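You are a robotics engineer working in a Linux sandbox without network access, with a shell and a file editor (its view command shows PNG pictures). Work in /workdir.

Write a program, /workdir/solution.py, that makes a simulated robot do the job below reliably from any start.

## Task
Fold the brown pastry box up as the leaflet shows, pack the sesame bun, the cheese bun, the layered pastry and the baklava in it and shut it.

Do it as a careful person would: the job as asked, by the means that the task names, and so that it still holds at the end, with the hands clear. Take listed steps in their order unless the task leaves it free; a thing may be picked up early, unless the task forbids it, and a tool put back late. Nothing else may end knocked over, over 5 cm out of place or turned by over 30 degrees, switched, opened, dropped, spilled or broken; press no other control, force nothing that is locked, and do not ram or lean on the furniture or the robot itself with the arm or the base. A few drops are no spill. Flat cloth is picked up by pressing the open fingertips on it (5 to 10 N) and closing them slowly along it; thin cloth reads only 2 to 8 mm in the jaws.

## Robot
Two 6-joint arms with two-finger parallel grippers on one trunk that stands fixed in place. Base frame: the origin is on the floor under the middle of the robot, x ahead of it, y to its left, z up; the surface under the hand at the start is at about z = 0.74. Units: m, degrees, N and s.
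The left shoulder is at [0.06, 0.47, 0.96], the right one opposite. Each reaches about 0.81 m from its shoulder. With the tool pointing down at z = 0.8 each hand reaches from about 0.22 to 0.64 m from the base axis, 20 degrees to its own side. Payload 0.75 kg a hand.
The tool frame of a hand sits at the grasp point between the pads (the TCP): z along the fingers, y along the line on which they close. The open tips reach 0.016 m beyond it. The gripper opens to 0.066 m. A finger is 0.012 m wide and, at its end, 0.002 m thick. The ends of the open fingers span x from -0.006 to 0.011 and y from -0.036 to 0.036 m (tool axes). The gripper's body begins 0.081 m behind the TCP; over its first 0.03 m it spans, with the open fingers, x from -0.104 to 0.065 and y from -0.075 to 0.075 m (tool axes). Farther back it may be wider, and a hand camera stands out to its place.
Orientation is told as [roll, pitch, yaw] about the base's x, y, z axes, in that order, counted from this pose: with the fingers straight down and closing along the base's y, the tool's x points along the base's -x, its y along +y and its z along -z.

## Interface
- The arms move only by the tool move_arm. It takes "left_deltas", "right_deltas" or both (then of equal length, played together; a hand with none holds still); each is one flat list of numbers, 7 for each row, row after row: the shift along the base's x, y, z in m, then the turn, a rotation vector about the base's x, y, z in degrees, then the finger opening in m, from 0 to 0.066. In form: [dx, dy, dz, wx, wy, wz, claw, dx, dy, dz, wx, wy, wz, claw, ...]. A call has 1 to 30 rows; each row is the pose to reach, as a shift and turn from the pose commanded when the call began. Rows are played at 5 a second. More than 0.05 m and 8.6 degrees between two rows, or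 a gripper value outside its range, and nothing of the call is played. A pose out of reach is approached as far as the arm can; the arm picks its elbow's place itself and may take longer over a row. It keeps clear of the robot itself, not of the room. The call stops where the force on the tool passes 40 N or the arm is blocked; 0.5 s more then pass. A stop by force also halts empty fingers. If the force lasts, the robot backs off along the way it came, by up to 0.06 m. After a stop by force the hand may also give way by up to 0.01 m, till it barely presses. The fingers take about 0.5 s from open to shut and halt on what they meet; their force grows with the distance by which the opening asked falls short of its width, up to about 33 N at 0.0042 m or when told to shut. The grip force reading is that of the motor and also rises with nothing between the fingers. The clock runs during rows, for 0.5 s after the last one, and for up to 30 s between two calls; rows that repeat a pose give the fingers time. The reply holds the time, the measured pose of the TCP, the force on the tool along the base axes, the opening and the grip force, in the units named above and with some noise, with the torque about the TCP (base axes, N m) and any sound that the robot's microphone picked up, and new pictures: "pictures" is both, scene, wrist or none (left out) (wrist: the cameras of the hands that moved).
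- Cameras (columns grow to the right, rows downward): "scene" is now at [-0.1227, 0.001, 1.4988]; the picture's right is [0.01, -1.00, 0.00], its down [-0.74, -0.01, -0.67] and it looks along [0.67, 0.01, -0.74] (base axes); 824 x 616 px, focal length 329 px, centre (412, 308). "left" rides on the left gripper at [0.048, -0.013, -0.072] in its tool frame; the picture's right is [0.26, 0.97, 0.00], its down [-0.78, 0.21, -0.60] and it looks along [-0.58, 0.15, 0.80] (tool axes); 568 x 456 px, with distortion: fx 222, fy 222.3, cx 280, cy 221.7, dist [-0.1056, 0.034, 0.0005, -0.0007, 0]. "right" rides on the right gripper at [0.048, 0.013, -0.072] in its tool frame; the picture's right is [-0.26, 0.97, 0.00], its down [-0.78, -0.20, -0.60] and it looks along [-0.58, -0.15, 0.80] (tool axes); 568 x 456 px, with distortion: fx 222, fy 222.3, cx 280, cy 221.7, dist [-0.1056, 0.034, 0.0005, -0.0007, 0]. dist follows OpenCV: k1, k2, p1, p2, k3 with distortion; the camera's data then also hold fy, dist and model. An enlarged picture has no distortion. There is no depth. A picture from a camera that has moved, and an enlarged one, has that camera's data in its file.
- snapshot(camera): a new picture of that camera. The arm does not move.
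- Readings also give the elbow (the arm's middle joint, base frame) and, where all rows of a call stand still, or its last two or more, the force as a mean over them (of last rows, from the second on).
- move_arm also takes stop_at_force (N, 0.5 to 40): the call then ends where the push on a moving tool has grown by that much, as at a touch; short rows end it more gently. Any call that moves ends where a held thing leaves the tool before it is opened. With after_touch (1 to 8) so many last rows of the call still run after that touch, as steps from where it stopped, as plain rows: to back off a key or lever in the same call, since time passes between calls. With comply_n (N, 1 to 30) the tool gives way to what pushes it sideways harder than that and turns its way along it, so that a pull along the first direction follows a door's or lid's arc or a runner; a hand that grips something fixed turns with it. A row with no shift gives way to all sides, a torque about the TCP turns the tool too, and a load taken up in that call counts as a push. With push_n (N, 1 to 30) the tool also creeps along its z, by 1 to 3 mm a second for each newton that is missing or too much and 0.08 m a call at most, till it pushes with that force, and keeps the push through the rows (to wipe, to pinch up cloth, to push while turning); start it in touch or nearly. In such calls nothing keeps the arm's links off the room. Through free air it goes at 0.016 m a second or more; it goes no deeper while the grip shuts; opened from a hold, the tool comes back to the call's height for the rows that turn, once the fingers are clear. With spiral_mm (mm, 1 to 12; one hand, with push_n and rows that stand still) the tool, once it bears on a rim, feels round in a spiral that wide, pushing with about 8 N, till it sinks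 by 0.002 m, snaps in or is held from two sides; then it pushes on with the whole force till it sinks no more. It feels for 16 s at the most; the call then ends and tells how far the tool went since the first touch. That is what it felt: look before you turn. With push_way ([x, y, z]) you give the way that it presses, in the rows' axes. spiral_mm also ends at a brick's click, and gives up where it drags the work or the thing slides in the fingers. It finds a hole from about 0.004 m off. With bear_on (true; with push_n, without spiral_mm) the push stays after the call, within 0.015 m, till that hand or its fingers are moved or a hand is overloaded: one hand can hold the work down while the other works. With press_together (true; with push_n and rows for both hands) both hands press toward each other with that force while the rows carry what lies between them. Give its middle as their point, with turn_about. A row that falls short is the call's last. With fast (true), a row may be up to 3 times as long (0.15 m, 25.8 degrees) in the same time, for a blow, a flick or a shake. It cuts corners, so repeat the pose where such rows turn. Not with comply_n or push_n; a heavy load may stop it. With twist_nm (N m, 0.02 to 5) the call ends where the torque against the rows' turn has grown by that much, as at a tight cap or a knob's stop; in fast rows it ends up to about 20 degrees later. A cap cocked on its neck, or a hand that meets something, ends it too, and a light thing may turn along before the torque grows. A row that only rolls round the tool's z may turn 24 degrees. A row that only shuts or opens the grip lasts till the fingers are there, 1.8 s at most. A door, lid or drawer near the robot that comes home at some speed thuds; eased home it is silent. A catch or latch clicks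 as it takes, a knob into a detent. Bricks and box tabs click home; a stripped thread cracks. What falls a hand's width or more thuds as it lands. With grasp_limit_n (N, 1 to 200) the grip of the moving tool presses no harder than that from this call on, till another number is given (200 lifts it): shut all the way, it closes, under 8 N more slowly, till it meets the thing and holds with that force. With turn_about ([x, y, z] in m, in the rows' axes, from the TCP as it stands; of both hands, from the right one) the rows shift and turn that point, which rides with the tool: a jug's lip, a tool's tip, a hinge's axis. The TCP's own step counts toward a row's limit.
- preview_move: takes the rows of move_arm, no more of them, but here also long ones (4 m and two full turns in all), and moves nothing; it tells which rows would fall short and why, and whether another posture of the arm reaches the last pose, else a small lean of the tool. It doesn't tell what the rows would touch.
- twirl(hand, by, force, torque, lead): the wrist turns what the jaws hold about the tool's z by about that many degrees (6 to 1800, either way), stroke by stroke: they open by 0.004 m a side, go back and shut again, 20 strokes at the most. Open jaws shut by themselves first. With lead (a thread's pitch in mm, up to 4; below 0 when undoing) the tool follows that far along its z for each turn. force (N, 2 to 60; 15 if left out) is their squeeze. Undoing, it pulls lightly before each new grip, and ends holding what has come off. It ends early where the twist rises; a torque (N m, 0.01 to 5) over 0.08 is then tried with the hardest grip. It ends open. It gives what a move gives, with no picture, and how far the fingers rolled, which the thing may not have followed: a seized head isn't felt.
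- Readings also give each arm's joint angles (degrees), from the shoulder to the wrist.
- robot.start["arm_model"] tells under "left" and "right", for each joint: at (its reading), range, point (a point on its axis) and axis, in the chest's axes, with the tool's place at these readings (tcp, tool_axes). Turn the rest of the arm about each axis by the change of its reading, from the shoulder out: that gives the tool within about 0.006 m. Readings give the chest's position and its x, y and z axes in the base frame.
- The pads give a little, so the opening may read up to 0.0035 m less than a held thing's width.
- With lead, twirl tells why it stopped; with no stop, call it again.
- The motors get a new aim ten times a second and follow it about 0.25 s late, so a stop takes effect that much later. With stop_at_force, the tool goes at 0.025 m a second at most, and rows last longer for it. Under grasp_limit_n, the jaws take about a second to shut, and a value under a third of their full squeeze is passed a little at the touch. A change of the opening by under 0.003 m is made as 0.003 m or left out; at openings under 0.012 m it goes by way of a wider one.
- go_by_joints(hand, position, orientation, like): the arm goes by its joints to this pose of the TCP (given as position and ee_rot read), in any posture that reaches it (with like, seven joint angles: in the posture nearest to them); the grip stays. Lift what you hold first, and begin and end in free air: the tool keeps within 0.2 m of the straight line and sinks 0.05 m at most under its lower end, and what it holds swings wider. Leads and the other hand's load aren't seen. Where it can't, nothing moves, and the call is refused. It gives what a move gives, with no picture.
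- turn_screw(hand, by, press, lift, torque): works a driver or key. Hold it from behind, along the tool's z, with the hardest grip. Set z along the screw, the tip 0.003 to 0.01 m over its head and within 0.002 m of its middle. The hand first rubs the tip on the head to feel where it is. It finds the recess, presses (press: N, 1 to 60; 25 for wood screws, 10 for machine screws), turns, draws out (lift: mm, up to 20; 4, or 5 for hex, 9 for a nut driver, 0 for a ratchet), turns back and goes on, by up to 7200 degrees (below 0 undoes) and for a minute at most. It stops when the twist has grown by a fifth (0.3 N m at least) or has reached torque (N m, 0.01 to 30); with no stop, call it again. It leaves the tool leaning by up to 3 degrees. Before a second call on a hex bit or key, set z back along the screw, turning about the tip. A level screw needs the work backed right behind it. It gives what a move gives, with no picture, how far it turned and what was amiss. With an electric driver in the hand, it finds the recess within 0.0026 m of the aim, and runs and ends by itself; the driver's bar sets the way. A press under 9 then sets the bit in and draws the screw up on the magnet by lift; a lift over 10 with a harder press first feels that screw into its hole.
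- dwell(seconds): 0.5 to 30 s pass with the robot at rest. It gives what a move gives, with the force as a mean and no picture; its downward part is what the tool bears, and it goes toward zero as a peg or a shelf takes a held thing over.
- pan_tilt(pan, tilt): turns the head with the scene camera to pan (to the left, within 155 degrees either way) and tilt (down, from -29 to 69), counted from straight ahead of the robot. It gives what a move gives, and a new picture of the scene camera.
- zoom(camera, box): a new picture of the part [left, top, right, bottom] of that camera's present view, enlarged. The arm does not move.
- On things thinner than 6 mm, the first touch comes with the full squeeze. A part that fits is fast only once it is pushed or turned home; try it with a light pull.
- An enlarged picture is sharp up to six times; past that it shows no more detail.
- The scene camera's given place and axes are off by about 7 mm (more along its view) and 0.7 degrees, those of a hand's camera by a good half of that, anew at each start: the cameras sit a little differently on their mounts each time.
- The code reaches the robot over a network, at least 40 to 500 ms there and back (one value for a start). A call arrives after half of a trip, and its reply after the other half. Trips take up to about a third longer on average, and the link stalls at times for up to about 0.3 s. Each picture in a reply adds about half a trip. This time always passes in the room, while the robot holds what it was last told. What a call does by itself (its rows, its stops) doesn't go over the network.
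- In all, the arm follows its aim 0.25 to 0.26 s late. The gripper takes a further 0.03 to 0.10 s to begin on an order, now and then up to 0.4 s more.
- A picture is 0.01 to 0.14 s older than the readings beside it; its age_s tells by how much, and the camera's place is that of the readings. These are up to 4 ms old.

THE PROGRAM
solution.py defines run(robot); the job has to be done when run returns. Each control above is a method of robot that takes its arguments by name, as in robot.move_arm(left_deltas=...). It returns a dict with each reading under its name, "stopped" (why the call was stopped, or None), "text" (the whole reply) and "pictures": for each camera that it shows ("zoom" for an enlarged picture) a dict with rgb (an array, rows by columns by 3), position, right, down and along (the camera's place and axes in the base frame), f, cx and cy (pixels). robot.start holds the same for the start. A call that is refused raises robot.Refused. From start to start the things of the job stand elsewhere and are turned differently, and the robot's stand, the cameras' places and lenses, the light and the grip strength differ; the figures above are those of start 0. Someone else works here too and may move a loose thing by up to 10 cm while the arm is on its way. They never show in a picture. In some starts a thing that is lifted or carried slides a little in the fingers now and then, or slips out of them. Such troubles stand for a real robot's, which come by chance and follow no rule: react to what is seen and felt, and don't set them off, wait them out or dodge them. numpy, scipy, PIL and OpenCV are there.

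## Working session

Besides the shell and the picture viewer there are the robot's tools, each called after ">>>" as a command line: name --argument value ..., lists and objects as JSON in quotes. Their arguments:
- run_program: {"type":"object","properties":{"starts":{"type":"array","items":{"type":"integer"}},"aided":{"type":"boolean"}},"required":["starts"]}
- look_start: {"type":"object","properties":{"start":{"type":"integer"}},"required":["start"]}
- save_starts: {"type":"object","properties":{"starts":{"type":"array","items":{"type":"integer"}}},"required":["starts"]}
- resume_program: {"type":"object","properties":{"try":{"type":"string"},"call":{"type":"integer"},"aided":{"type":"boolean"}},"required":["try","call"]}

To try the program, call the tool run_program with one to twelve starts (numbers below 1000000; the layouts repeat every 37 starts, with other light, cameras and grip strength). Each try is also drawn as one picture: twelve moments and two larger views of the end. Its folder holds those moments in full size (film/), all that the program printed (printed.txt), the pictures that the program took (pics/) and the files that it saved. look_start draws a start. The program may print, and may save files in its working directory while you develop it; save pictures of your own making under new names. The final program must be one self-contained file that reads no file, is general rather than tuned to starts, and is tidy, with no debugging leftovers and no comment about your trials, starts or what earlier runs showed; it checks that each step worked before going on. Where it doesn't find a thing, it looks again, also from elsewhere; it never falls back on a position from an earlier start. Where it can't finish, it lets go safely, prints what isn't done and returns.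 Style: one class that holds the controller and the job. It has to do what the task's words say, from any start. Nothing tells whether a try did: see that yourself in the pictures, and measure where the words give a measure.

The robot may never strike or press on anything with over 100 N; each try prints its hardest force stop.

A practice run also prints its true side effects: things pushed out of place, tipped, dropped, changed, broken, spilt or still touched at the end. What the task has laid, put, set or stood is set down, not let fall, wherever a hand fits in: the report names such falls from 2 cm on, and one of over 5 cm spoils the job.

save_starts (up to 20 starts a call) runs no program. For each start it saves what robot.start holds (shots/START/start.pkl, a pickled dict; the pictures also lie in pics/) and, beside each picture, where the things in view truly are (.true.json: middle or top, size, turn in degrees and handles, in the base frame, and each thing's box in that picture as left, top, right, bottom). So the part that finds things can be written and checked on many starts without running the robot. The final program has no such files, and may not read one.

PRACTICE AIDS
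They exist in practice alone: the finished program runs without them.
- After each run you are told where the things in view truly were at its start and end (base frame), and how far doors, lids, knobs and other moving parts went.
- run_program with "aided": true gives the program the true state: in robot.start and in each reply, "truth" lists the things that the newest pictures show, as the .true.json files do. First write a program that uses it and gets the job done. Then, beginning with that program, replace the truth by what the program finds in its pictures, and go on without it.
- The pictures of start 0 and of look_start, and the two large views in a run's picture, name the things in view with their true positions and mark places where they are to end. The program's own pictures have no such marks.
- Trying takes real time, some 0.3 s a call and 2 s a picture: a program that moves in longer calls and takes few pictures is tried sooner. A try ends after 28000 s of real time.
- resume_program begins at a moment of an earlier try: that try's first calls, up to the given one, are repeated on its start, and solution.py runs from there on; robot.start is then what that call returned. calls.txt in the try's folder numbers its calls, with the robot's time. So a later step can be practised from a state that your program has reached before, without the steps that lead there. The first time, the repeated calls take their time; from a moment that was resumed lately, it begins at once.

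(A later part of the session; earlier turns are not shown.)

```bash
cd /workdir && wc -l src/*.py && cat src/b_pastry.py
```

```text
  539 src/a_math.py
   90 src/b_pastry.py
  421 src/c_ctrl.py
  667 src/d_job.py
   87 src/dev.py
 1804 total


# ---------------------------------------------------------------- pastries

PASTRY_BASE = 0.003                       # pan and card lift a pastry by about as much


def pastry_kind(name, width, length, height, domed):
    """A convex model: a dome on an oval or a block, with its length along y."""
    if domed:
        c, s = cos_sin(np.arange(0, 360, 15))
        rings = ((0.04, 0.71), (0.11, 0.93), (0.19, 1.0), (0.47, 0.95), (0.71, 0.81), (0.89, 0.58), (0.99, 0.25))
        points = np.vstack([np.c_[c * radius, s * radius, np.full(len(c), 2 * z)] for z, radius in rings])
    else:
        points = np.array([(x, y, z) for x in (-1, 1) for y in (-1, 1) for z in (0, 2)])
    return SimpleNamespace(name=name, width=width, length=length, height=height,
                           points=points * (width / 2, length / 2, height / 2) + PASTRY_BASE * Z)


BUN = pastry_kind("bun", 0.053, 0.069, 0.031, True)
LAYERED = pastry_kind("layered pastry", 0.046, 0.056, 0.027, False)
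BAKLAVA = pastry_kind("baklava", 0.038, 0.048, 0.025, False)
PLACES_IN_BOX = ((BUN, vec(0.031, 0.029)), (BUN, vec(-0.031, -0.031)), (LAYERED, vec(-0.033, 0.039)), (BAKLAVA, vec(0.037, -0.037)))


def pastry_edge_rating(inside, outside):
    """From 0 to 1: a pastry has a sharp outline and nothing grey within it, whereas its pan is grey."""
    warm_inside, warm_outside = (np.clip((yellowness(side) - 0.1) / 0.15, 0, 1) for side in (inside, outside))
    return warm_inside * (0.75 * np.tanh(contrast_of(inside - outside) / 0.3) + 0.25 * (1 - warm_outside))


def pastry_outline(view, kind, place, count=60):
    """Points along the outline that a pastry at (x, y, yaw) shows to the view, and their directions."""
    points = apply(flat_pose(*place), kind.points)
    hull = cv2.convexHull(project(view, points).astype(np.float32), returnPoints=False)[:, 0]
    ring = points[np.r_[hull, hull[0]]]
    run = np.r_[0, np.cumsum(np.linalg.norm(np.diff(project(view, ring), axis=0), axis=1))]
    outline = np.column_stack([np.interp(np.linspace(0, run[-1], count, endpoint=False), run, column) for column in ring.T])
    return outline, np.roll(outline, 1, 0) - np.roll(outline, -1, 0)


def pastry_match(view, kind, place):
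    points, _ = pastry_outline(view, kind, place)
    outline = project(view, points)
    outward = (np.roll(outline, -1, 0) - np.roll(outline, 1, 0))[:, ::-1] * (1, -1)
    outward *= view.focal[0] / np.linalg.norm(points[0] - view.pose[:3, 3]) / (np.linalg.norm(outward, axis=1)[:, None] + 1e-9)
    offsets = outward * vec(0.0007, 0.0015, 0.003)[:, None, None]
    match = pastry_edge_rating(sample(view.log, outline - offsets), sample(view.log, outline + offsets))
    return np.where(sample(view.black, outline + offsets, 1) > 0.01, 0.35, match).mean()


def colours_on(view, xy):
    grid = np.arange(-0.018, 0.018, 0.001)
    return top_view(view, view.log, xy[0] + grid, xy[1] + grid, 0.022)


def shows_green(view, xy):
    """The baklava alone has green in it."""
    log = colours_on(view, xy)
    return ((log[..., 1] - log[..., 0] > 0.04) & (yellowness(log) > 0.2)).mean() > 0.015


def fit_pastry(view, kind, place):
    start = NONE
    for size in (3, 1):
        result = minimize(lambda change: -pastry_match(view, kind, place + change * (0.001, 0.001, 3)), start, method="Nelder-Mead",
                          options=dict(initial_simplex=start + np.vstack([NONE, np.eye(3) * size]), xatol=0.2, fatol=0.002))
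        start = result.x
    x, y, yaw = place + start * (0.001, 0.001, 3)
    return SimpleNamespace(kind=kind, xy=vec(x, y), yaw=yaw, match=-result.fun,
                           redness=np.mean(colours_on(view, (x, y)) @ vec(1, -1, 0)))


def find_pastries(view, middle, span):
    """All that looks like a pastry within span of a point, the best first."""
    maps, shifts = edge_maps(view, view.black, middle, span + 0.1, 0.002, pastry_edge_rating), np.arange(-span, span, 0.002)
    yaws, fits = np.arange(0, 180, 10), []
    for kind in (BUN, LAYERED, BAKLAVA):
        votes = np.array([edge_votes(maps, *pastry_outline(view, kind, (*middle[:2], yaw)), shifts) for yaw in yaws])
        peaks = np.argwhere(votes == maximum_filter(votes, (7, 5, 5), mode="wrap"))
        peaks = peaks[np.argsort(-votes[tuple(peaks.T)])[:150]]
        places = [vec(middle[0] + shifts[i], middle[1] + shifts[j], yaws[k]) for k, i, j in peaks]
        places = [place for place in places if shows_green(view, place) == (kind is BAKLAVA)]
        places.sort(key=lambda place: -pastry_match(view, kind, place))
        fits += [fit_pastry(view, kind, place) for place in places[:12]]
    found = []
    for fit in sorted(fits, key=lambda fit: -fit.match):
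        if fit.match > 0.55 and all(np.linalg.norm(fit.xy - other.xy) > 0.035 for other in found):
            found.append(fit)
    return found
```

```bash
cd /workdir && cat src/c_ctrl.py
```

```text
class Setback(Exception):
    """A step did not go as planned."""


class PastryBoxJob:
    """Drives both arms in calibrated coordinates and does the job."""

    def __init__(self, robot):
        self.robot = robot
        self.reading = dict(robot.start)
        self.head = robot.start["pictures"][SCENE]
        self.joint_offset = {hand: np.zeros(6) for hand in MIRROR}
        self.mount = {camera: np.zeros(6) for camera in (LEFT, RIGHT, SCENE)}
        self.box, self.folds, self.questions = None, np.zeros(PANEL_COUNT), ()
        self.room, self.clicks, self.locked, self.packed = None, 0, False, []
        self.hands = {hand: SimpleNamespace(finger=0, lag=np.zeros(6), push=NONE) for hand in MIRROR}
        for hand, state in self.hands.items():
            self.take_up(hand)
            state.sent = state.sent[0], TOOL_DOWN

    # ------------------------------------------------------------ motion

    def call(self, control, **arguments):
        try:
            reply = getattr(self.robot, control)(**arguments)
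        except self.robot.Refused as refusal:
            raise Setback(f"{control} was refused: {refusal}") from None
        self.reading.update(reply)
        self.clicks += sum(line.count("click") for line in reply["text"].splitlines() if "heard" in line)
        return reply

    def told_pose(self, hand):
        R = Rotation.from_euler("xyz", self.reading[hand + "_ee_rot"], degrees=True).as_matrix() @ TOOL_DOWN
        return np.array(self.reading[hand + "_position"]), R

    def joints(self, hand):
        coarse = np.radians(self.reading[hand + "_joint angles"])[[0, 1, 3, 4, 5, 6]]
        q = inverse(hand, *self.told_pose(hand), coarse)
        return coarse if q is None else q

    def gap(self, hand):
        return self.reading[hand + "_grip_width"]

    def tip_in_tool(self, hand, gap):
        """The steered point: the end of one finger's inner face, or midway between the two."""
        return vec(TIP_X, self.hands[hand].finger * gap / 2, TIP_Z)

    def tip(self, hand):
        p, R = forward(hand, self.joints(hand) + self.joint_offset[hand])
        return p + R @ self.tip_in_tool(hand, self.gap(hand))

    def miss(self, hand):
        """How far the tip is from where it was sent."""
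        return self.tip(hand) - self.hands[hand].p

    def steer_finger(self, hand, finger):
        state = self.hands[hand]
        state.p = state.p + state.R[:, 1] * (finger - state.finger) * state.gap / 2
        state.finger = finger

    def resting_command(self, hand):
        """The command that keeps the hand where it is; the robot falls back on it after a stop."""
        q = self.joints(hand)
        return forward(hand, q if self.pressing(hand) else q - 0.85 * sag(hand, q))

    def pressing(self, hand):
        return self.hands[hand].push[2] < -8

    def take_up(self, hand, sent=None):
        """Goes on from where the hand is."""
        state = self.hands[hand]
        state.sent = sent or self.resting_command(hand)
        state.p, state.R = self.tip(hand), forward(hand, self.joints(hand) + self.joint_offset[hand])[1]
        state.q, state.gap, state.push = self.joints(hand), self.gap(hand), NONE

    def posture(self, hand, p, R, gap, near=None):
        """Joint readings that put the tip at p, None if the arm has none."""
        q = inverse(hand, p - R @ self.tip_in_tool(hand, gap), R, near)
        if q is None:
            return None
        q = q - self.joint_offset[hand]
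        return q if ((q > JOINT_RANGE[:, 0]) & (q < JOINT_RANGE[:, 1])).all() else None

    def eased(self, hand, p, R, gap):
        """The orientation, leaned toward the shoulder if the arm cannot reach p otherwise."""
        axis = unit(np.cross(R[:, 2], p - shoulder(hand)))
        for angle in range(0, 40, 2):
            tried = turn(axis * angle) @ R
            if wrist_reach(hand, p, tried) < 0.595 and self.posture(hand, p, tried, gap) is not None:
                return tried
        return R

    def spread_out(self, paths, step, twist):
        """Fills the paths in with small steps, the same number for each hand."""
        keys = ("p", "R", "gap", "push")
        rows = {hand: [{key: getattr(self.hands[hand], key) for key in keys}] for hand in paths}
        for k in range(max(map(len, paths.values()))):
            legs = {hand: (rows[hand][-1], {**rows[hand][-1], **path[min(k, len(path) - 1)]})
                    for hand, path in paths.items()}
            count = max(max(np.linalg.norm(b["p"] - a["p"]) / step, np.linalg.norm(turn_between(b["R"], a["R"])) / twist)
                        for a, b in legs.values())
            count = max(1, int(np.ceil(count - 1e-6)))
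            for hand, (a, b) in legs.items():
                for share in np.arange(1, count + 1) / count:
                    row = {key: a[key] * (1 - share) + b[key] * share for key in ("p", "gap", "push")}
                    rows[hand].append({**row, "R": turn(turn_between(b["R"], a["R"]) * share) @ a["R"]})
        return {hand: path[1:] for hand, path in rows.items()}

    def commands(self, hand, rows):
        """Poses to command so that the soft joints reach the rows and press with the rows' push."""
        state, out = self.hands[hand], []
        last, lag = state.q, state.lag
        for row in rows:
            q = self.posture(hand, row["p"], row["R"], row["gap"], last)
            if q is None or row["p"][2] < TABLE - 0.006:
                raise Setback(f"the {hand} hand cannot go to {np.round(row['p'], 3)}")
            lag, last = np.clip(lag + (q - last) / np.radians(0.25), -1, 1), q
            give = jacobian(hand, q, self.tip_in_tool(hand, row["gap"])).T @ row["push"] / JOINT_STIFFNESS
            droop = sag(hand, q)
            lead = (JOINT_FRICTION + FRICTION_PER_SAG * np.abs(droop)) * lag
            out.append((*forward(hand, q - droop + lead + give), row["gap"]))
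        return out, dict(rows[-1], q=last, lag=lag)

    def move(self, paths, step=0.03, twist=7, hold=0, **options):
        """Moves the hands along lists of waypoints, each with any of p, R, gap and push, and stays hold rows."""
        paths = {hand: [path] if isinstance(path, dict) else path for hand, path in paths.items()}
        rows = {hand: path + path[-1:] * hold for hand, path in self.spread_out(paths, step, twist).items()}
        planned = {hand: self.commands(hand, path) for hand, path in rows.items()}
        reply = self.play([dict(zip(rows, poses)) for poses in zip(*(poses for poses, _ in planned.values()))], **options)
        for hand, (_, reached) in planned.items():
            vars(self.hands[hand]).update(reached)
        return reply

    def within_limits(self, goals):
        """The commands with more of them in between wherever a step is longer than the robot allows."""
        rows = [{hand: self.hands[hand].sent for hand in goals[0]}]
        for goal in goals:
            legs = {hand: (p, R, goal[hand][0] - p, turn_between(goal[hand][1], R)) for hand, (p, R, *_) in rows[-1].items()}
            count = 1 + int(max(max(np.linalg.norm(leg[2]) / 0.048, np.linalg.norm(leg[3]) / 8.3) for leg in legs.values()))
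            rows += [{hand: (p + shift * share, turn(twist * share) @ R, goal[hand][2])
                      for hand, (p, R, shift, twist) in legs.items()} for share in np.arange(1, count + 1) / count]
        return rows[1:]

    def play(self, goals, pictures=None, carrying=False, **options):
        """Sends the commands; card that slips from between the fingers halts the robot but is no reason to end."""
        while goals:
            goals = self.within_limits(goals)
            batch, goals = goals[:30], goals[30:]
            for hand in batch[0]:
                p0, R0 = self.hands[hand].sent
                options[hand + "_deltas"] = [float(x) for p, R, gap in (row[hand] for row in batch)
                                             for x in (*(p - p0), *turn_between(R, R0), np.clip(gap, 0, FULL_GAP))]
            if pictures and not goals:
                options["pictures"] = pictures
            reply = self.call("move_arm", **options)
            slipped = re.search(r"row (\d+).*left the tool", reply["stopped"] or "")
            if slipped and not carrying:
                resting = {hand: (*state.sent, state.gap) for hand, state in self.hands.items()}
                goals = [{**resting, **row} for row in batch[int(slipped[1]) - 1:] + goals]
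                for hand, state in self.hands.items():
                    state.sent = self.resting_command(hand)
            elif reply["stopped"]:
                for hand in MIRROR:
                    self.take_up(hand)
                raise Setback(f"the arm was stopped: {reply['stopped']}")
            else:
                for hand, (p, R, _) in batch[-1].items():
                    self.hands[hand].sent = p, R
                if max(map(float, re.findall(r"short by ([\d.]+) m", reply["text"])), default=0) > 0.008:
                    for hand in batch[-1]:
                        self.take_up(hand, self.hands[hand].sent)
                    raise Setback("the arm fell short")
        return reply

    def settle(self, hand):
        """In free air: where the hand comes to rest shows how far the robot's commanded pose is from the one on record."""
        state = self.hands[hand]
        (p, R), (goal, axes) = self.told_pose(hand), forward(hand, state.q)
        gain = 1 if np.linalg.norm(p - goal) > 0.003 else 0.5
        state.sent = state.sent[0] + gain * (p - goal), turn(gain * turn_between(R, axes)) @ state.sent[1]

    def travel(self, goals, hold=1, **options):
        """Long moves through free air, evenly in the joints and never lower than their ends."""
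        paths = {}
        for hand, goal in goals.items():
            state = self.hands[hand]
            goal = {"R": state.R, "gap": state.gap, **goal}
            q = self.posture(hand, goal["p"], goal["R"], goal["gap"])
            if q is None:
                raise Setback(f"the {hand} hand cannot reach {np.round(goal['p'], 3)}")
            paths[hand] = []
            count = 2 + int(np.abs(q - state.q).max() / np.radians(7))
            for share in np.arange(1, count + 1) / count:
                p, R = forward(hand, state.q + (q - state.q) * share + self.joint_offset[hand])
                p = p + R @ self.tip_in_tool(hand, goal["gap"])
                p[2] = max(p[2], min(state.p[2], goal["p"][2]))
                paths[hand].append(dict(p=p, R=R, gap=goal["gap"], push=NONE))
        reply = self.move(paths, step=0.047, twist=8.2, hold=hold, **options)
        for hand in goals:
            self.settle(hand)
        return reply

    def clear_height(self, hand):
        """The height at which a hand passes over all that is on its side of the table."""
        card = card_points(self.box, self.folds) if self.box is not None else np.zeros((1, 3))
        near = card[:, 2] if hand == LEFT else card[card[:, 1] < card[:, 1].min() + 0.18, 2]
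        return max(TABLE + 0.1, near.max() + 0.04)

    def lift(self, *hands):
        """Takes the hands straight up, with the jaws a little open so that no card comes along."""
        paths = {}
        for hand in hands:
            state = self.hands[hand]
            up, gap = vec(*state.p[:2], max(state.p[2], self.clear_height(hand))), max(state.gap, 0.012)
            paths[hand] = [dict(push=NONE), dict(p=up, R=self.eased(hand, up, state.R, gap), gap=gap)]
        self.move(paths)

    def park(self, *hands):
        """Takes the hands out of the way and out of the head camera's view of the work."""
        spots = {hand: vec(0.3, -0.52 * MIRROR[hand], TABLE + 0.29) for hand in hands}
        hands = [hand for hand in hands if np.linalg.norm(self.hands[hand].p - spots[hand]) > 0.04]
        low = [hand for hand in hands if self.hands[hand].p[2] < self.clear_height(hand) - 0.005]
        if low:
            self.lift(*low)
        for hand in hands:
            self.steer_finger(hand, 0)
        if hands:
            self.travel({hand: dict(p=spots[hand], R=self.leaning(0, 0, 45, False)) for hand in hands})

    def let_go(self):
        """Frees both hands from whatever they hold or press on, the upper one first, and parks them."""
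        for hand, state in sorted(self.hands.items(), key=lambda item: -item[1].p[2]):
            for back in (0.03, 0.0, 0.0):
                try:
                    if state.p[2] < self.clear_height(hand):
                        self.steer_finger(hand, 0)
                        opened = min(FULL_GAP, max(state.gap, self.gap(hand) + 0.014))
                        self.move({hand: [dict(push=NONE), dict(gap=opened), {}, dict(p=state.p - back * state.R[:, 2])]})
                    self.park(hand)
                    break
                except Setback:
                    continue

    # ------------------------------------------------------------ the box's frame

    def at(self, x, y, z=0.0):
        return apply(self.box, vec(x, y, z))

    def way(self, x, y, z=0.0):
        return self.box[:3, :3] @ vec(x, y, z)

    def in_box(self, p):
        return (p - self.box[:3, 3]) @ self.box[:3, :3]

    def leaning(self, to_x, to_y, facing, in_box=True):
        """Tool orientation with the wrist leaning toward X and Y and the hand's camera facing a bearing."""
        c, s = cos_sin(facing)
        R = tool_axes(-vec(*np.tan(np.radians([to_x, to_y])), 1), vec(-s, c, 0))
        return self.box[:3, :3] @ R if in_box else R

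    def reaching(self, hand, points, facing, lean=(0, 0), reach=0.575):
        """The orientation with the least added lean toward the shoulder that brings all points within reach."""
        toward = unit((shoulder(hand) - np.mean(points, 0))[:2]) @ self.box[:2, :2]
        for extra in np.arange(0, 0.7, 0.025):
            R = self.leaning(*np.degrees(np.arctan(np.tan(np.radians(lean)) + extra * toward)), facing)
            if wrist_reach(hand, np.array(points), R) < reach:
                return R
        raise Setback(f"the box is out of the {hand} hand's reach")

    def tip_clearance(self, hand, R):
        """How far the lowest corner of the fingertip lies below the steered point."""
        finger = self.hands[hand].finger
        thickness = abs(R[2, 1]) if finger == 0 else max(0, -finger * R[2, 1])
        return abs(R[2, 0]) * TIP_HALF_WIDTH + thickness * TIP_THICKNESS

    # ------------------------------------------------------------ seeing

    def camera_pose(self, view, joint_offset, mount):
        pose = view.told @ nudge(mount)
        if view.camera == SCENE:
            return pose
        true, told = (rigid(*forward(view.camera, view.q + offset)[::-1]) for offset in (joint_offset, 0))
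        return true @ np.linalg.inv(told) @ pose

    def view(self, camera, picture):
        view = make_view(picture)
        view.camera, view.q = camera, None if camera == SCENE else self.joints(camera)
        view.pose = self.camera_pose(view, self.joint_offset.get(camera), self.mount[camera])
        return view

    def hand_view(self, hand):
        return self.view(hand, self.call("snapshot", camera=hand)["pictures"][hand])

    def scene_view(self, points):
        """An enlarged picture of the head camera that shows all the points."""
        head = self.view(SCENE, self.head)
        pixels, size = project(head, points), np.array(head.rgb.shape[1::-1])
        half = np.minimum(((pixels.max(0) - pixels.min(0)) / size).max() / 2 * size + 12, size / 2)
        middle = np.clip((pixels.max(0) + pixels.min(0)) / 2, half, size - half)
        window = [int(x) for x in (*(middle - half), *(middle + half))]
        return self.view(SCENE, self.call("zoom", camera=SCENE, box=window)["pictures"]["zoom"])

    def area_view(self, middle, span):
        return self.scene_view(np.array([(middle[0] + x, middle[1] + y, TABLE) for x in (-span, span) for y in (-span, span)]))

    def box_view(self, questions=()):
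        states = [{}] + [states[k] for states in questions for k in (0, len(states) // 2, -1)]
        return self.scene_view(np.vstack([card_points(self.box, with_angles(self.folds, state)) for state in states]))

    def turn_head(self, pan=8, tilt=54):
        self.head = self.call("pan_tilt", pan=pan, tilt=tilt)["pictures"][SCENE]
        return self.view(SCENE, self.head)

    def find_blank(self):
        """Finds the flat blank anywhere on the table and returns a close view of it with the fit."""
        for pan, tilt in ((8, 54), (25, 45), (-15, 45)):
            view = self.turn_head(pan, tilt)
            fits = [fit_box([view], pose, self.folds, (0.01, 0.01, 0.01, 0.5, 0.5, 3), reaches=(6, 4, 3, 3))
                    for pose in search_box(view, flat_pose(0.45, 0.1, 0), self.folds, 0.42, range(-90, 91, 2))]
            self.box = max(fits, key=lambda fit: fit.hits).pose
            view = self.box_view()
            fit = fit_box([view], self.box, self.folds, (0.02, 0.02, 0.02, 2, 2, 3))
            if fit.quality > 0.6:
                self.box = flat_pose(*place_of(fit.pose))
                return view, fit
        raise Setback("the flat box is not in sight")

    def look(self, *questions, hands=()):
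        """Brings the box's place up to date, and its creases as far as they are asked about."""
        views = [self.box_view(questions)] + [self.hand_view(hand) for hand in hands]
        fit = fit_state(views, self.box, self.folds, questions)
        if fit.quality < 0.66:
            wide = self.area_view(self.at(0, 0.05), 0.4)
            models = [self.folds] + [sure_part(self.folds, questions)] * bool(questions)
            found = max((fit_on_table([wide], pose, model) for model in models
                         for pose in search_box(wide, self.box, model, 0.15, range(-44, 45, 2))), key=lambda fit: fit.hits)
            if apart(found.pose, fit.pose) > 0.003:
                self.box = found.pose
                views[0] = self.box_view(questions)
                fit = max(fit, fit_state(views, self.box, self.folds, questions), key=lambda fit: fit.quality)
        if fit.quality < 0.45:
            raise Setback("the box is not in sight")
        self.box, self.folds = fit.pose, fit.folds
        return fit

    # ------------------------------------------------------------ calibration

    def calibrate(self):
        """Finds the joints' offsets and the cameras' places from pictures of the blank in several postures."""
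        postures = {LEFT: [(0, 0, 90), (-25, 0, 45), (20, 0, 0), (0, 30, -30), (0, 0, -90), (0, -20, 10)],
                    RIGHT: [(-10, -25, 90), (0, -5, 80), (-30, -10, 55), (-20, -35, 35), (15, -20, 5), (-5, -30, -25)]}
        self.park(LEFT, RIGHT)
        view, fit = self.find_blank()
        shots = [self.measure_shot(view, fit)]
        for hand, over in ((LEFT, -0.03), (RIGHT, -0.13)):
            for to_x, to_y, facing in postures[hand]:
                R, p = self.leaning(to_x, to_y, facing, False), self.at(0, over, 0.13)
                p[0] = np.clip(p[0], 0.33, 0.40)
                while wrist_reach(hand, p, R) > 0.575:
                    p[1] -= 0.01 * MIRROR[hand]
                reply = self.travel({hand: dict(p=p, R=R, gap=FULL_GAP)}, hold=2, pictures="wrist")
                view = self.view(hand, reply["pictures"][hand])
                fit = self.fit_loosely(view, self.tip(hand))
                if fit.quality > 0.7 and fit.hits > 60:
                    shots.append(self.measure_shot(view, fit))
                    self.solve_calibration(shots)
            self.park(hand)
            if sum(shot.view.camera == hand for shot in shots) < 4:
                raise Setback(f"the {hand} hand's camera does not see the flat box")
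            before = self.box
            self.look()
            if apart(before, self.box) > 0.006:
                raise Setback("the flat box has been moved")
        self.room = free_room(self.view(SCENE, self.head))

    def fit_loosely(self, view, tip):
        """Fits the blank to a picture of a hand whose pose may be some degrees off."""
        best = None
        for tilt in [NONE] + [sign * 3 * axis for axis in (X, Y, Z) for sign in (1, -1)]:
            start = rigid(turn(tilt), tip - turn(tilt) @ tip) @ self.box
            fit = fit_box([view], start, self.folds, (0.02, 0.02, 0.02, 6, 6, 6), reaches=(20, 14, 10, 7, 5, 3, 3))
            if best is None or fit.hits > best.hits:
                best = fit
            if best.quality > 0.9:
                break
        return best

    @staticmethod
    def measure_shot(view, fit):
        """The blank's pose before the camera, with weights that allow for what the model leaves out."""
        lever = np.radians(np.cross(np.eye(3), fit.pose[:3, 3] - view.pose[:3, 3]).T)
        carry = np.block([[np.eye(3), lever], [np.zeros((3, 3)), np.eye(3)]])
        covariance = fit.covariance + carry @ np.diag([0.0004] * 3 + [0.1 * (view.camera != SCENE)] * 3) ** 2 @ carry.T
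        return SimpleNamespace(view=view, seen=fit.pose, then=view.pose, weights=np.linalg.inv(np.linalg.cholesky(covariance)))

    def solve_calibration(self, shots):
        joint_spread = np.radians([0.6, 0.8, 0.8, 2.2, 2.2, 2.2])
        hand_spread, scene_spread = [0.003] * 3 + [0.35] * 3, [0.006, 0.006, 0.01, 0.6, 0.6, 0.6]
        spread = np.r_[joint_spread, joint_spread, hand_spread, hand_spread, scene_spread]

        def unpack(x):
            parts = (x[:30] * spread).reshape(5, 6)
            return (dict(zip((LEFT, RIGHT), parts)), dict(zip((LEFT, RIGHT, SCENE), parts[2:])),
                    self.box @ nudge(vec(x[30] / 100, x[31] / 100, 0, 0, 0, x[32])))

        def misfit(x):
            offsets, mounts, box = unpack(x)
            out = [x[:30]]
            for shot in shots:
                camera = shot.view.camera
                seen = shot.then @ np.linalg.inv(self.camera_pose(shot.view, offsets.get(camera), mounts[camera])) @ box
                out.append(shot.weights @ np.r_[seen[:3, 3] - shot.seen[:3, 3], turn_between(seen[:3, :3], shot.seen[:3, :3])])
            return np.concatenate(out)

        solution = least_squares(misfit, np.zeros(33), loss="soft_l1", f_scale=2)
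        self.joint_offset, self.mount, self.box = unpack(solution.x)
        for hand, state in self.hands.items():
            self.take_up(hand, state.sent)
        return solution
```

```bash
cd /workdir && sed -n 1,340p src/d_job.py
```

```text
    # ------------------------------------------------------------ holding and sliding the box

    def hover(self, hand, p, R, gap, finger=0, watch=False):
        """Brings the tip to p from above; with watch, only if the box is still where it was."""
        height = self.clear_height(hand)
        if self.hands[hand].p[2] < height - 0.005:
            self.lift(hand)
        self.steer_finger(hand, finger)
        above = vec(p[0], p[1], max(p[2], height))
        self.travel({hand: dict(p=above, R=self.eased(hand, above, R, gap), gap=gap)})
        if watch:
            self.confirm_box()
        self.move({hand: dict(p=p, R=self.eased(hand, p, R, gap))})
        if np.linalg.norm(self.miss(hand)) > 0.01:
            raise Setback(f"the {hand} hand has met something on its way down")

    def confirm_box(self):
        before = self.box
        self.look()
        if apart(before, self.box) > 0.008:
            raise Setback("the box has been moved")

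    def press_down(self, hand, x, y, R, force, gap=0.0, height=CARD):
        """Sets the fingertips on the card and leaves them pressing."""
        self.steer_finger(hand, 0)
        spot = self.at(x, y, height + self.tip_clearance(hand, R))
        self.hover(hand, spot + 0.014 * Z, R, gap, watch=True)
        self.move({hand: [dict(p=spot), dict(push=-force / 2 * Z), dict(push=-force * Z)]}, step=0.005)

    def crowding(self, place, spare):
        """How deep the box at (x, y, yaw), with further points that need room, would reach into other things."""
        points = apply(flat_pose(*place), np.vstack([card_points(np.eye(4), self.folds)[::2], *spare]))
        return np.maximum(0.012 - room_at(self.room, points), 0).max()

    def station(self, xs, ys, spare=()):
        """The free place that is nearest to the first x and y; the others are their bounds."""
        places = [vec(x, y, 0) for x in np.arange(xs[1], xs[2] + 0.001, 0.005) for y in np.arange(ys[1], ys[2] + 0.001, 0.005)]
        return min(places, key=lambda place: 8 * self.crowding(place, spare) + np.hypot(place[0] - xs[0], place[1] - ys[0]))

    def route(self, goal):
        """Motions of the box step by step to a goal, on a way bent round what is in between."""
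        start = place_of(self.box)
        shares = np.linspace(0, 1, 3 + int(apart(self.box, flat_pose(*goal)) / 0.025))[1:, None]
        routes = [(start + (goal - start) * shares + vec(x, y, 0) * np.sin(np.pi * shares), np.hypot(x, y))
                  for x in (0, -0.03, 0.03) for y in (0, -0.02, 0.02, 0.04)]
        places = min(routes, key=lambda route: np.mean([self.crowding(place, ()) for place in route[0]]) + route[1] / 40)[0]
        return [flat_pose(*place) @ np.linalg.inv(self.box) for place in places]

    def dragging_spot(self, hand, goal):
        """Where and how a fingertip presses on the flat blank to drag it; None if the arm does not reach that far."""
        y = 0.18 if hand == LEFT else -0.168
        x = np.clip(0.36 - self.at(0, y)[0], -0.04, 0.055)
        ends = [self.at(x, y), apply(flat_pose(*goal), vec(x, y, 0))]
        try:
            return x, y, self.reaching(hand, ends, 45 if hand == LEFT else 20)
        except Setback:
            return None

    def drag(self, goal, force=9):
        """It takes both hands to turn the flat blank; the left one alone can only draw it nearer."""
        start = place_of(self.box)
        goal = start + (goal - start) * min(1, 0.11 / apart(self.box, flat_pose(*goal)))
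        spots = {hand: spot for hand in MIRROR for spot in [self.dragging_spot(hand, goal)] if spot}
        if len(spots) < 2:
            goal[2] = start[2]
        paths = {}
        for hand, spot in spots.items():
            self.press_down(hand, *spot, force)
        for hand in spots:
            first = self.hands[hand].p
            track = [first] + [first + CREEP * (apply(motion, first) - first) for motion in self.route(goal)]
            paths[hand] = [dict(p=b, push=force * (0.45 * unit(b - a) - Z)) for a, b in zip(track, track[1:])]
            paths[hand].append(dict(push=-force * Z))
        self.move(paths, step=0.04)
        self.box = flat_pose(*goal)
        self.lift(*spots)

    def grip_wall(self, p, R, force=20):
        self.hover(LEFT, p, R, 0.026, watch=True)
        self.move({LEFT: dict(gap=0.0)}, hold=5, grasp_limit_n=force)

    def release_wall(self):
        self.move({LEFT: [dict(push=NONE), dict(gap=0.026), {}]}, hold=1)
        self.park(LEFT)

    def lead(self, goal):
        """Slides the box by one of its standing sides."""
        self.park(RIGHT)
        e, state = -1 if self.folds[SIDE[-1]] > 75 and self.box[0, 3] > 0.44 else 1, self.hands[LEFT]
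        spot = self.at(e * (SIDE_X + 0.04 * cos_sin(self.folds[SIDE[e]])[0]), 0, 0.04)
        self.grip_wall(spot, self.eased(LEFT, spot, self.leaning(0, 0, 90), 0))
        self.move({LEFT: [dict(p=apply(motion, state.p), R=motion[:3, :3] @ state.R) for motion in self.route(goal)]},
                  step=0.015, twist=4, hold=2)
        self.box = flat_pose(*goal)
        self.release_wall()

    def bring_to(self, goal, slack=0.012):
        """Slides the box to a place unless it is there already."""
        for _ in range(7):
            if apart(self.box, flat_pose(*goal)) < slack:
                return
            if self.folds[SIDE[1]] > 75:
                self.lead(goal)
            else:
                self.drag(goal)
            self.look()
        if apart(self.box, flat_pose(*goal)) > 2 * slack:
            raise Setback("the box does not slide to where it is needed")

    def hold_floor(self):
        """Presses on the floor between the raised sides, with the left hand leaning away from the right one."""
        if not self.pressing(LEFT) or np.linalg.norm(self.in_box(self.tip(LEFT)) - vec(0, 0.026, 0)) > 0.011:
            self.press_down(LEFT, 0, 0.026, self.leaning(10, 22, 90), 18)
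            self.look()

    def until(self, done, action, tries, trouble):
        """Repeats an action, which ends with a look at its outcome, until it is done."""
        for _ in range(tries):
            if done():
                return
            try:
                action()
            except Setback as setback:
                print(f"Starting over, as {setback}.")
                self.let_go()
                self.take_stock()
        if not done():
            raise Setback(trouble)

    def take_stock(self):
        """Looks at the box after a step was broken off, with the creases in question that were being folded."""
        if self.room is not None:
            self.look(*self.questions)

    def check(self, *hands):
        """Parks the hands and looks at the creases that are being folded."""
        self.park(*hands)
        self.look(*self.questions)

    # ------------------------------------------------------------ sides and ears

    def tipped(self, p, R, hinge, out, tilt):
        """A grip that is given in the box's frame, once the floor is tipped about one of its creases."""
        turned = turn(tilt * np.cross(Z, out))
        return dict(p=self.at(*(hinge + turned @ (p - hinge))), R=self.box[:3, :3] @ turned @ R)

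    def expect_grip(self, least):
        if self.gap(LEFT) < least:
            raise Setback("the box has slipped out of the jaws")

    def crease_by_tipping(self, panel, hinge, out, spot, lean, R):
        """The right hand keeps a flat panel on the table while the left one tips the floor up by the far side."""
        self.park(RIGHT)
        grip = vec(SIDE_X + 0.04 * cos_sin(self.folds[SIDE[1]])[0], 0.05, 0.04), R
        self.grip_wall(**self.tipped(*grip, hinge, out, 0))
        self.press_down(RIGHT, *spot, self.leaning(*lean, -90), 20)
        self.move({LEFT: [self.tipped(*grip, hinge - 0.002 * out, out, tilt) for tilt in range(5, 51, 5)]}, hold=20)
        self.expect_grip(0.0008)
        self.move({LEFT: [self.tipped(*grip, hinge, out, tilt) for tilt in range(45, 19, -5)]})
        self.move({RIGHT: [dict(push=NONE), dict(p=self.hands[RIGHT].p - 0.08 * self.hands[RIGHT].R[:, 2])]})
        self.move({LEFT: [self.tipped(*grip, hinge, out, tilt) for tilt in (15, 10, 6, 3, 0)]})
        self.release_wall()
        self.folds[panel] = 20
        self.check(RIGHT)

    def pry(self, e, y, force):
        """Pushes one open finger against the edge of a low side and lifts the edge by friction."""
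        R, inward, length = self.leaning(e * 8, 0, 90), self.way(-e, 0), 0.0535
        finger, rest = -int(np.sign(R[:, 1] @ inward)), max(self.folds[SIDE[e]], 0)
        self.steer_finger(LEFT, finger)
        c0, s0 = cos_sin(rest)
        below = min(length * s0, 0.012)
        down = -5 * Z if below < 0.012 else NONE
        edge = self.at(e * (SIDE_X + length * c0 - 0.14 * below), y, length * s0 - below + self.tip_clearance(LEFT, R))
        self.hover(LEFT, edge - inward * 0.01 + 0.014 * Z, R, FULL_GAP, finger)
        holding = self.hands[RIGHT].push
        self.move({LEFT: [dict(p=edge - inward * 0.01), dict(push=down), dict(p=edge),
                          dict(push=inward * force / 2 + down), dict(push=inward * force + 0.8 * down)],
                   RIGHT: [{}, {}, {}, dict(push=holding - inward * force / 4), dict(push=holding - inward * force / 2)]},
                  step=0.005)
        start = self.tip(LEFT)
        arc = [dict(p=start, push=force * inward)]
        for k, (c, s) in enumerate(zip(*cos_sin(np.linspace(rest, min(rest + 40, 55), 9)[1:]))):
            arc.append(dict(p=start + length * ((c0 - c) * inward + (s - s0) * Z), push=np.interp(k, (3, 7), (force, 6)) * inward))
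        self.move({LEFT: arc, RIGHT: [{}] * 6 + [dict(push=holding)]}, hold=1)
        if self.miss(LEFT) @ inward < 0.009:
            return True
        self.move({LEFT: [dict(push=NONE), dict(p=edge - inward * 0.012 + 0.05 * Z)]})
        self.lift(LEFT)
        self.look(angles_of(SIDE[e], 0, 45), hands=[LEFT])
        return False

    def behind(self, hinge, out, radius, angle, force=2.0):
        """A fingertip behind a panel that it pushes over, round a crease of the floor."""
        c, s = cos_sin(angle)
        along, normal = c * out + s * Z, c * Z - s * out
        return dict(p=self.at(*(hinge + along * radius + (Z - normal) * CARD / 2)), push=force * self.way(*normal))

    def raise_side(self, e):
        """Folds a side nearly flat onto the floor, since the crease gives back two fifths of it."""
        self.questions = angles_of(SIDE[e], 0, 114), angles_of(EAR[e, 1], -69, 30), angles_of(EAR[e, -1], -69, 30)
        if e > 0:
            self.bring_to(self.station((0.355, 0.33, 0.37), (0.17, 0.16, 0.205), [vec(0.16, 0, 0)]))
        else:
            self.bring_to(self.station((0.4, 0.385, 0.41), (0.165, 0.15, 0.185)), 0.008)
        if e < 0 and self.folds[SIDE[e]] < 14:
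            return self.crease_by_tipping(SIDE[e], -SIDE_X * X, -X, (-0.107, -0.05), (-4, -30), self.leaning(0, 0, -90, False))
        self.park(LEFT)
        x, y, lean = (-0.018, -0.04, (0, -32)) if e > 0 else (0.018, -0.075, (-5, -32))
        self.press_down(RIGHT, x, y, self.reaching(RIGHT, [self.at(x, y)], 0, lean, 0.586), 22)
        self.look()
        hinge, out, rest = vec(e * SIDE_X, 0.005, 0), e * X, self.folds[SIDE[e]]
        if rest > 45:
            R = self.leaning(e * 8, 0, 90)
            spot = hinge + out * (WALL * max(cos_sin(rest)[0], 0.2) + 0.014) + Z * max(0.006, 0.044 * cos_sin(rest - 25)[1])
            self.hover(LEFT, self.at(*spot), R, 0.06, int(np.sign(R[:, 1] @ self.way(*out))))
        elif not any(self.pry(e, hinge[1], np.interp(self.folds[SIDE[e]], (12, 20), (force, 6))) for force in (16, 18, 18, 18)):
            raise Setback("the side could not be lifted")
        path = [dict(self.behind(hinge + 0.02 * share * Y, out, 0.044, angle), gap=0.06 - 0.04 * share)
                for angle in np.linspace(max(rest, 52), 136, 10) for share in [np.interp(angle, (55, 110), (0, 1))]]
        hinge = hinge + 0.02 * Y
        path += [self.behind(hinge, out, 0.044, angle, force) for angle, force in ((143, 6), (150, 10), (150, 10), (157, 13), (163, 16))]
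        self.move({LEFT: path}, hold=22)
        self.move({LEFT: [self.behind(hinge, out, 0.046, angle, 0) for angle in (150, 135, 120, 105, 90, 78)]})
        self.folds[[SIDE[e], EAR[e, 1], EAR[e, -1]]] = 94, -40, -40
        self.check(LEFT, RIGHT)

    def raise_sides(self):
        for e in (1, -1):
            self.until(lambda: self.folds[SIDE[e]] > 86, lambda: self.raise_side(e), 8, "a side does not stay up")

    def on_panel(self, panel, angles, point, along, normal):
        """Tip and tool for jaws that straddle a panel at a point, all given in the flat blank."""
        T = panel_poses(self.box, with_angles(self.folds, angles))[panel]
        return dict(p=apply(T, point), R=T[:3, :3] @ tool_axes(along, normal))

    def on_ear(self, e, f, angle, side=94):
        """Jaws that straddle an ear from above; the hand's camera swings round the far side."""
        c, s = cos_sin(np.interp(angle, (60, 100), (24, 0)) if f < 0 else 0)
        return self.on_panel(EAR[e, f], {EAR[e, f]: angle, SIDE[e]: side}, vec(e * 0.118, f * 0.125, 0), vec(-e * c, f * s, 0), -f * Z)

    def fold_ear(self, e, f):
        self.questions = angles_of(SIDE[e], 69, 108), angles_of(EAR[e, f], -69, 114)
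        if not self.pressing(RIGHT):
            self.bring_to(self.station((0.395, 0.355, 0.4), (0.175, 0.17, 0.215), [vec(0.13, 0, 0)]), 0.018)
            self.park(LEFT)
            self.press_down(RIGHT, 0, -0.19, self.leaning(0, -28, -90), 16, 0.05)
            self.look()
        rest, top = self.folds[EAR[e, f]], 158 if f > 0 else 154
        start = max(rest, -15)
        grip, spot = self.on_ear(e, f, start), self.on_ear(e, f, rest, self.folds[SIDE[e]])["p"]
        self.hover(LEFT, spot + 0.04 * Z, grip["R"], 0.045)
        self.move({LEFT: [dict(p=spot), dict(p=grip["p"], gap=0.0)]}, step=0.015, hold=4, grasp_limit_n=12)
        self.move({LEFT: [self.on_ear(e, f, angle) for angle in np.linspace(start, top, 23)[1:]]}, twist=8.2, hold=12)
        back = [self.on_ear(e, f, angle) for angle in np.linspace(top, 0.56 * top, 10)[1:]]
        self.move({LEFT: back + [dict(gap=0.02), {}, dict(p=back[-1]["p"] + 0.07 * Z)]}, twist=8.2)
        self.folds[EAR[e, f]] = 0.56 * top
        self.check(LEFT)

    def fold_ears(self):
        for e, f in ((1, 1), (-1, 1), (1, -1), (-1, -1)):
            self.until(lambda: self.folds[EAR[e, f]] > 76, lambda: self.fold_ear(e, f), 4, "an ear does not stay in")
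        self.park(RIGHT)

    # ------------------------------------------------------------ front wall

    def across_front(self, outward, sideways=0):
        """Tool that closes across the front wall, leaning out from the wall and along it."""
        return self.box[:3, :3] @ turn(outward * X) @ turn(sideways * Y) @ self.leaning(0, 0, 0, False)

    def crease_front_wall(self):
        self.questions = [front_angles(np.arange(0, 60, 1.5), ((0, 0), (5, 5)))]
        self.bring_to(self.station((0.35, 0.335, 0.36), (0.145, 0.125, 0.165)), 0.014)
        self.crease_by_tipping(FRONT, -END_Y * Y, -Y, (-0.015, -0.118), (0, -30), self.leaning(0, 30, 90, False))

    def inner_wall_is_creased(self):
        return self.folds[TOP] + self.folds[INNER] > 65

    def roll_pose(self, front, over, lean, reach):
        """One fingertip on the inner wall near its end, the other behind the front wall.

        A straight inner wall takes the front wall along; with a creased one, the other finger has to stand it up.
        """
        top, creased = min(0.8 * over, 90), self.inner_wall_is_creased()
        folds = with_angles(self.folds, {FRONT: front, TOP: top, INNER: over - top})
        p, (c, s) = apply(panel_poses(np.eye(4), folds)[INNER], vec(0, -0.152 - reach, -CARD / 2)), cos_sin(over)
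        slack = 0.001 if creased else np.interp(over, (135, 165), (0.008, 0.001))
        gap = (p[1] + END_Y + CARD / 2 + slack) / cos_sin(lean)[0] if front > 88 and over > 80 else 1.6 * (p[2] - 0.012)
        push = (self.way(0, 1) if creased else self.way(0, c, -s)) * np.interp(over, (20, 60, 140, 165), (0, 4, 4, 0))
        return dict(p=self.at(*p), R=self.across_front(lean, np.interp(lean, (0, 30), (-32, 0))), gap=min(gap, 0.064), push=push)

    def stand_front_wall_up(self):
        """Gives the angle by which the inner wall is rolled over afterwards."""
        front, creased = self.folds[FRONT] - np.interp(self.folds[FRONT], (20, 55), (12, 0)), self.inner_wall_is_creased()
        fronts = np.r_[np.arange(front, 84, 8), 88]
        overs = 160 - fronts if creased else np.full(len(fronts), max(self.folds[TOP] + self.folds[INNER] - 12, 12))
        path = [self.roll_pose(*angles, *((40, 0.045) if creased else (35, 0.042))) for angles in zip(fronts, overs)]
        self.hover(RIGHT, path[0]["p"] + self.way(0, -0.022, 0.005 * creased), path[0]["R"], path[0]["gap"], 1)
        self.move({RIGHT: path}, step=0.015)
        if self.miss(RIGHT)[2] > 0.012:
            raise Setback("a fingertip has caught on the front wall")
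        return overs[-1]

    def roll_inner_wall(self):
        """Raises the front wall, rolls the inner wall over the ears and squeezes the two together."""
        self.bring_to(self.station((0.35, 0.335, 0.36), (0.145, 0.125, 0.165)), 0.016)
        self.hold_floor()
        over = self.stand_front_wall_up()
        stages = ((35, 35, 0.043), (55, 34, 0.043), (75, 32, 0.043), (90, 26, 0.042), (105, 18, 0.042), (120, 10, 0.042),
                  (135, 5, 0.042), (150, 2, 0.042), (160, 0, 0.041), (170, 0, 0.038), (180, 0, 0.034))
        path = [self.roll_pose(90, *stage) for stage in stages if stage[0] > over + 5 for _ in range(1 + (stage[0] >= 120))]
        self.move({RIGHT: path}, step=0.01, twist=6, grasp_limit_n=200)
        self.move({RIGHT: dict(gap=0.004)}, hold=5)
        if self.gap(RIGHT) < 0.012 and self.miss(RIGHT)[2] < 0.01:
            self.draw_down(RIGHT)
            self.folds[[FRONT, TOP, INNER]] = 90, 78, 101
        held = self.hands[RIGHT].p
        self.move({RIGHT: [dict(push=NONE), dict(gap=0.014, p=held + self.way(0, 0.003)), {}, {},
                           dict(gap=0.05, p=held + self.way(0, 0.022, 0.006)), {}]})
        self.lift(RIGHT)
        self.check(LEFT, RIGHT)

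    def draw_down(self, hand):
        """The jaws ease their squeeze, slide down the rolled wall and take the inner wall along, tabs first."""
        self.move({hand: dict(gap=0.009)}, hold=3)
        self.move({hand: dict(gap=0.0)}, hold=4, grasp_limit_n=7)
        self.move({hand: dict(p=vec(*self.hands[hand].p[:2], TABLE + 0.013), push=-12 * Z)}, step=0.003, hold=2)

    def seat_tabs(self):
        """Presses on the wall's top, which squares it and drives the tabs home; if they do not click, squeezes the wall again."""
        self.folds[[FRONT, TOP, INNER]] = 90
        self.press_down(RIGHT, 0, -0.082, self.leaning(0, -30, -90), 15, 0.06, height=WALL + CARD)
        self.move({RIGHT: [dict(push=-force * Z) for force in (20, 20, 24, 24, 28)]}, hold=5)
        self.check(RIGHT)
        self.locked = self.clicks >= 2
        if not self.locked and self.folds[FRONT] > 80:
            self.grip_wall(self.at(0, -0.088, 0.026), self.across_front(0), 200)
            self.draw_down(LEFT)
            self.release_wall()
```

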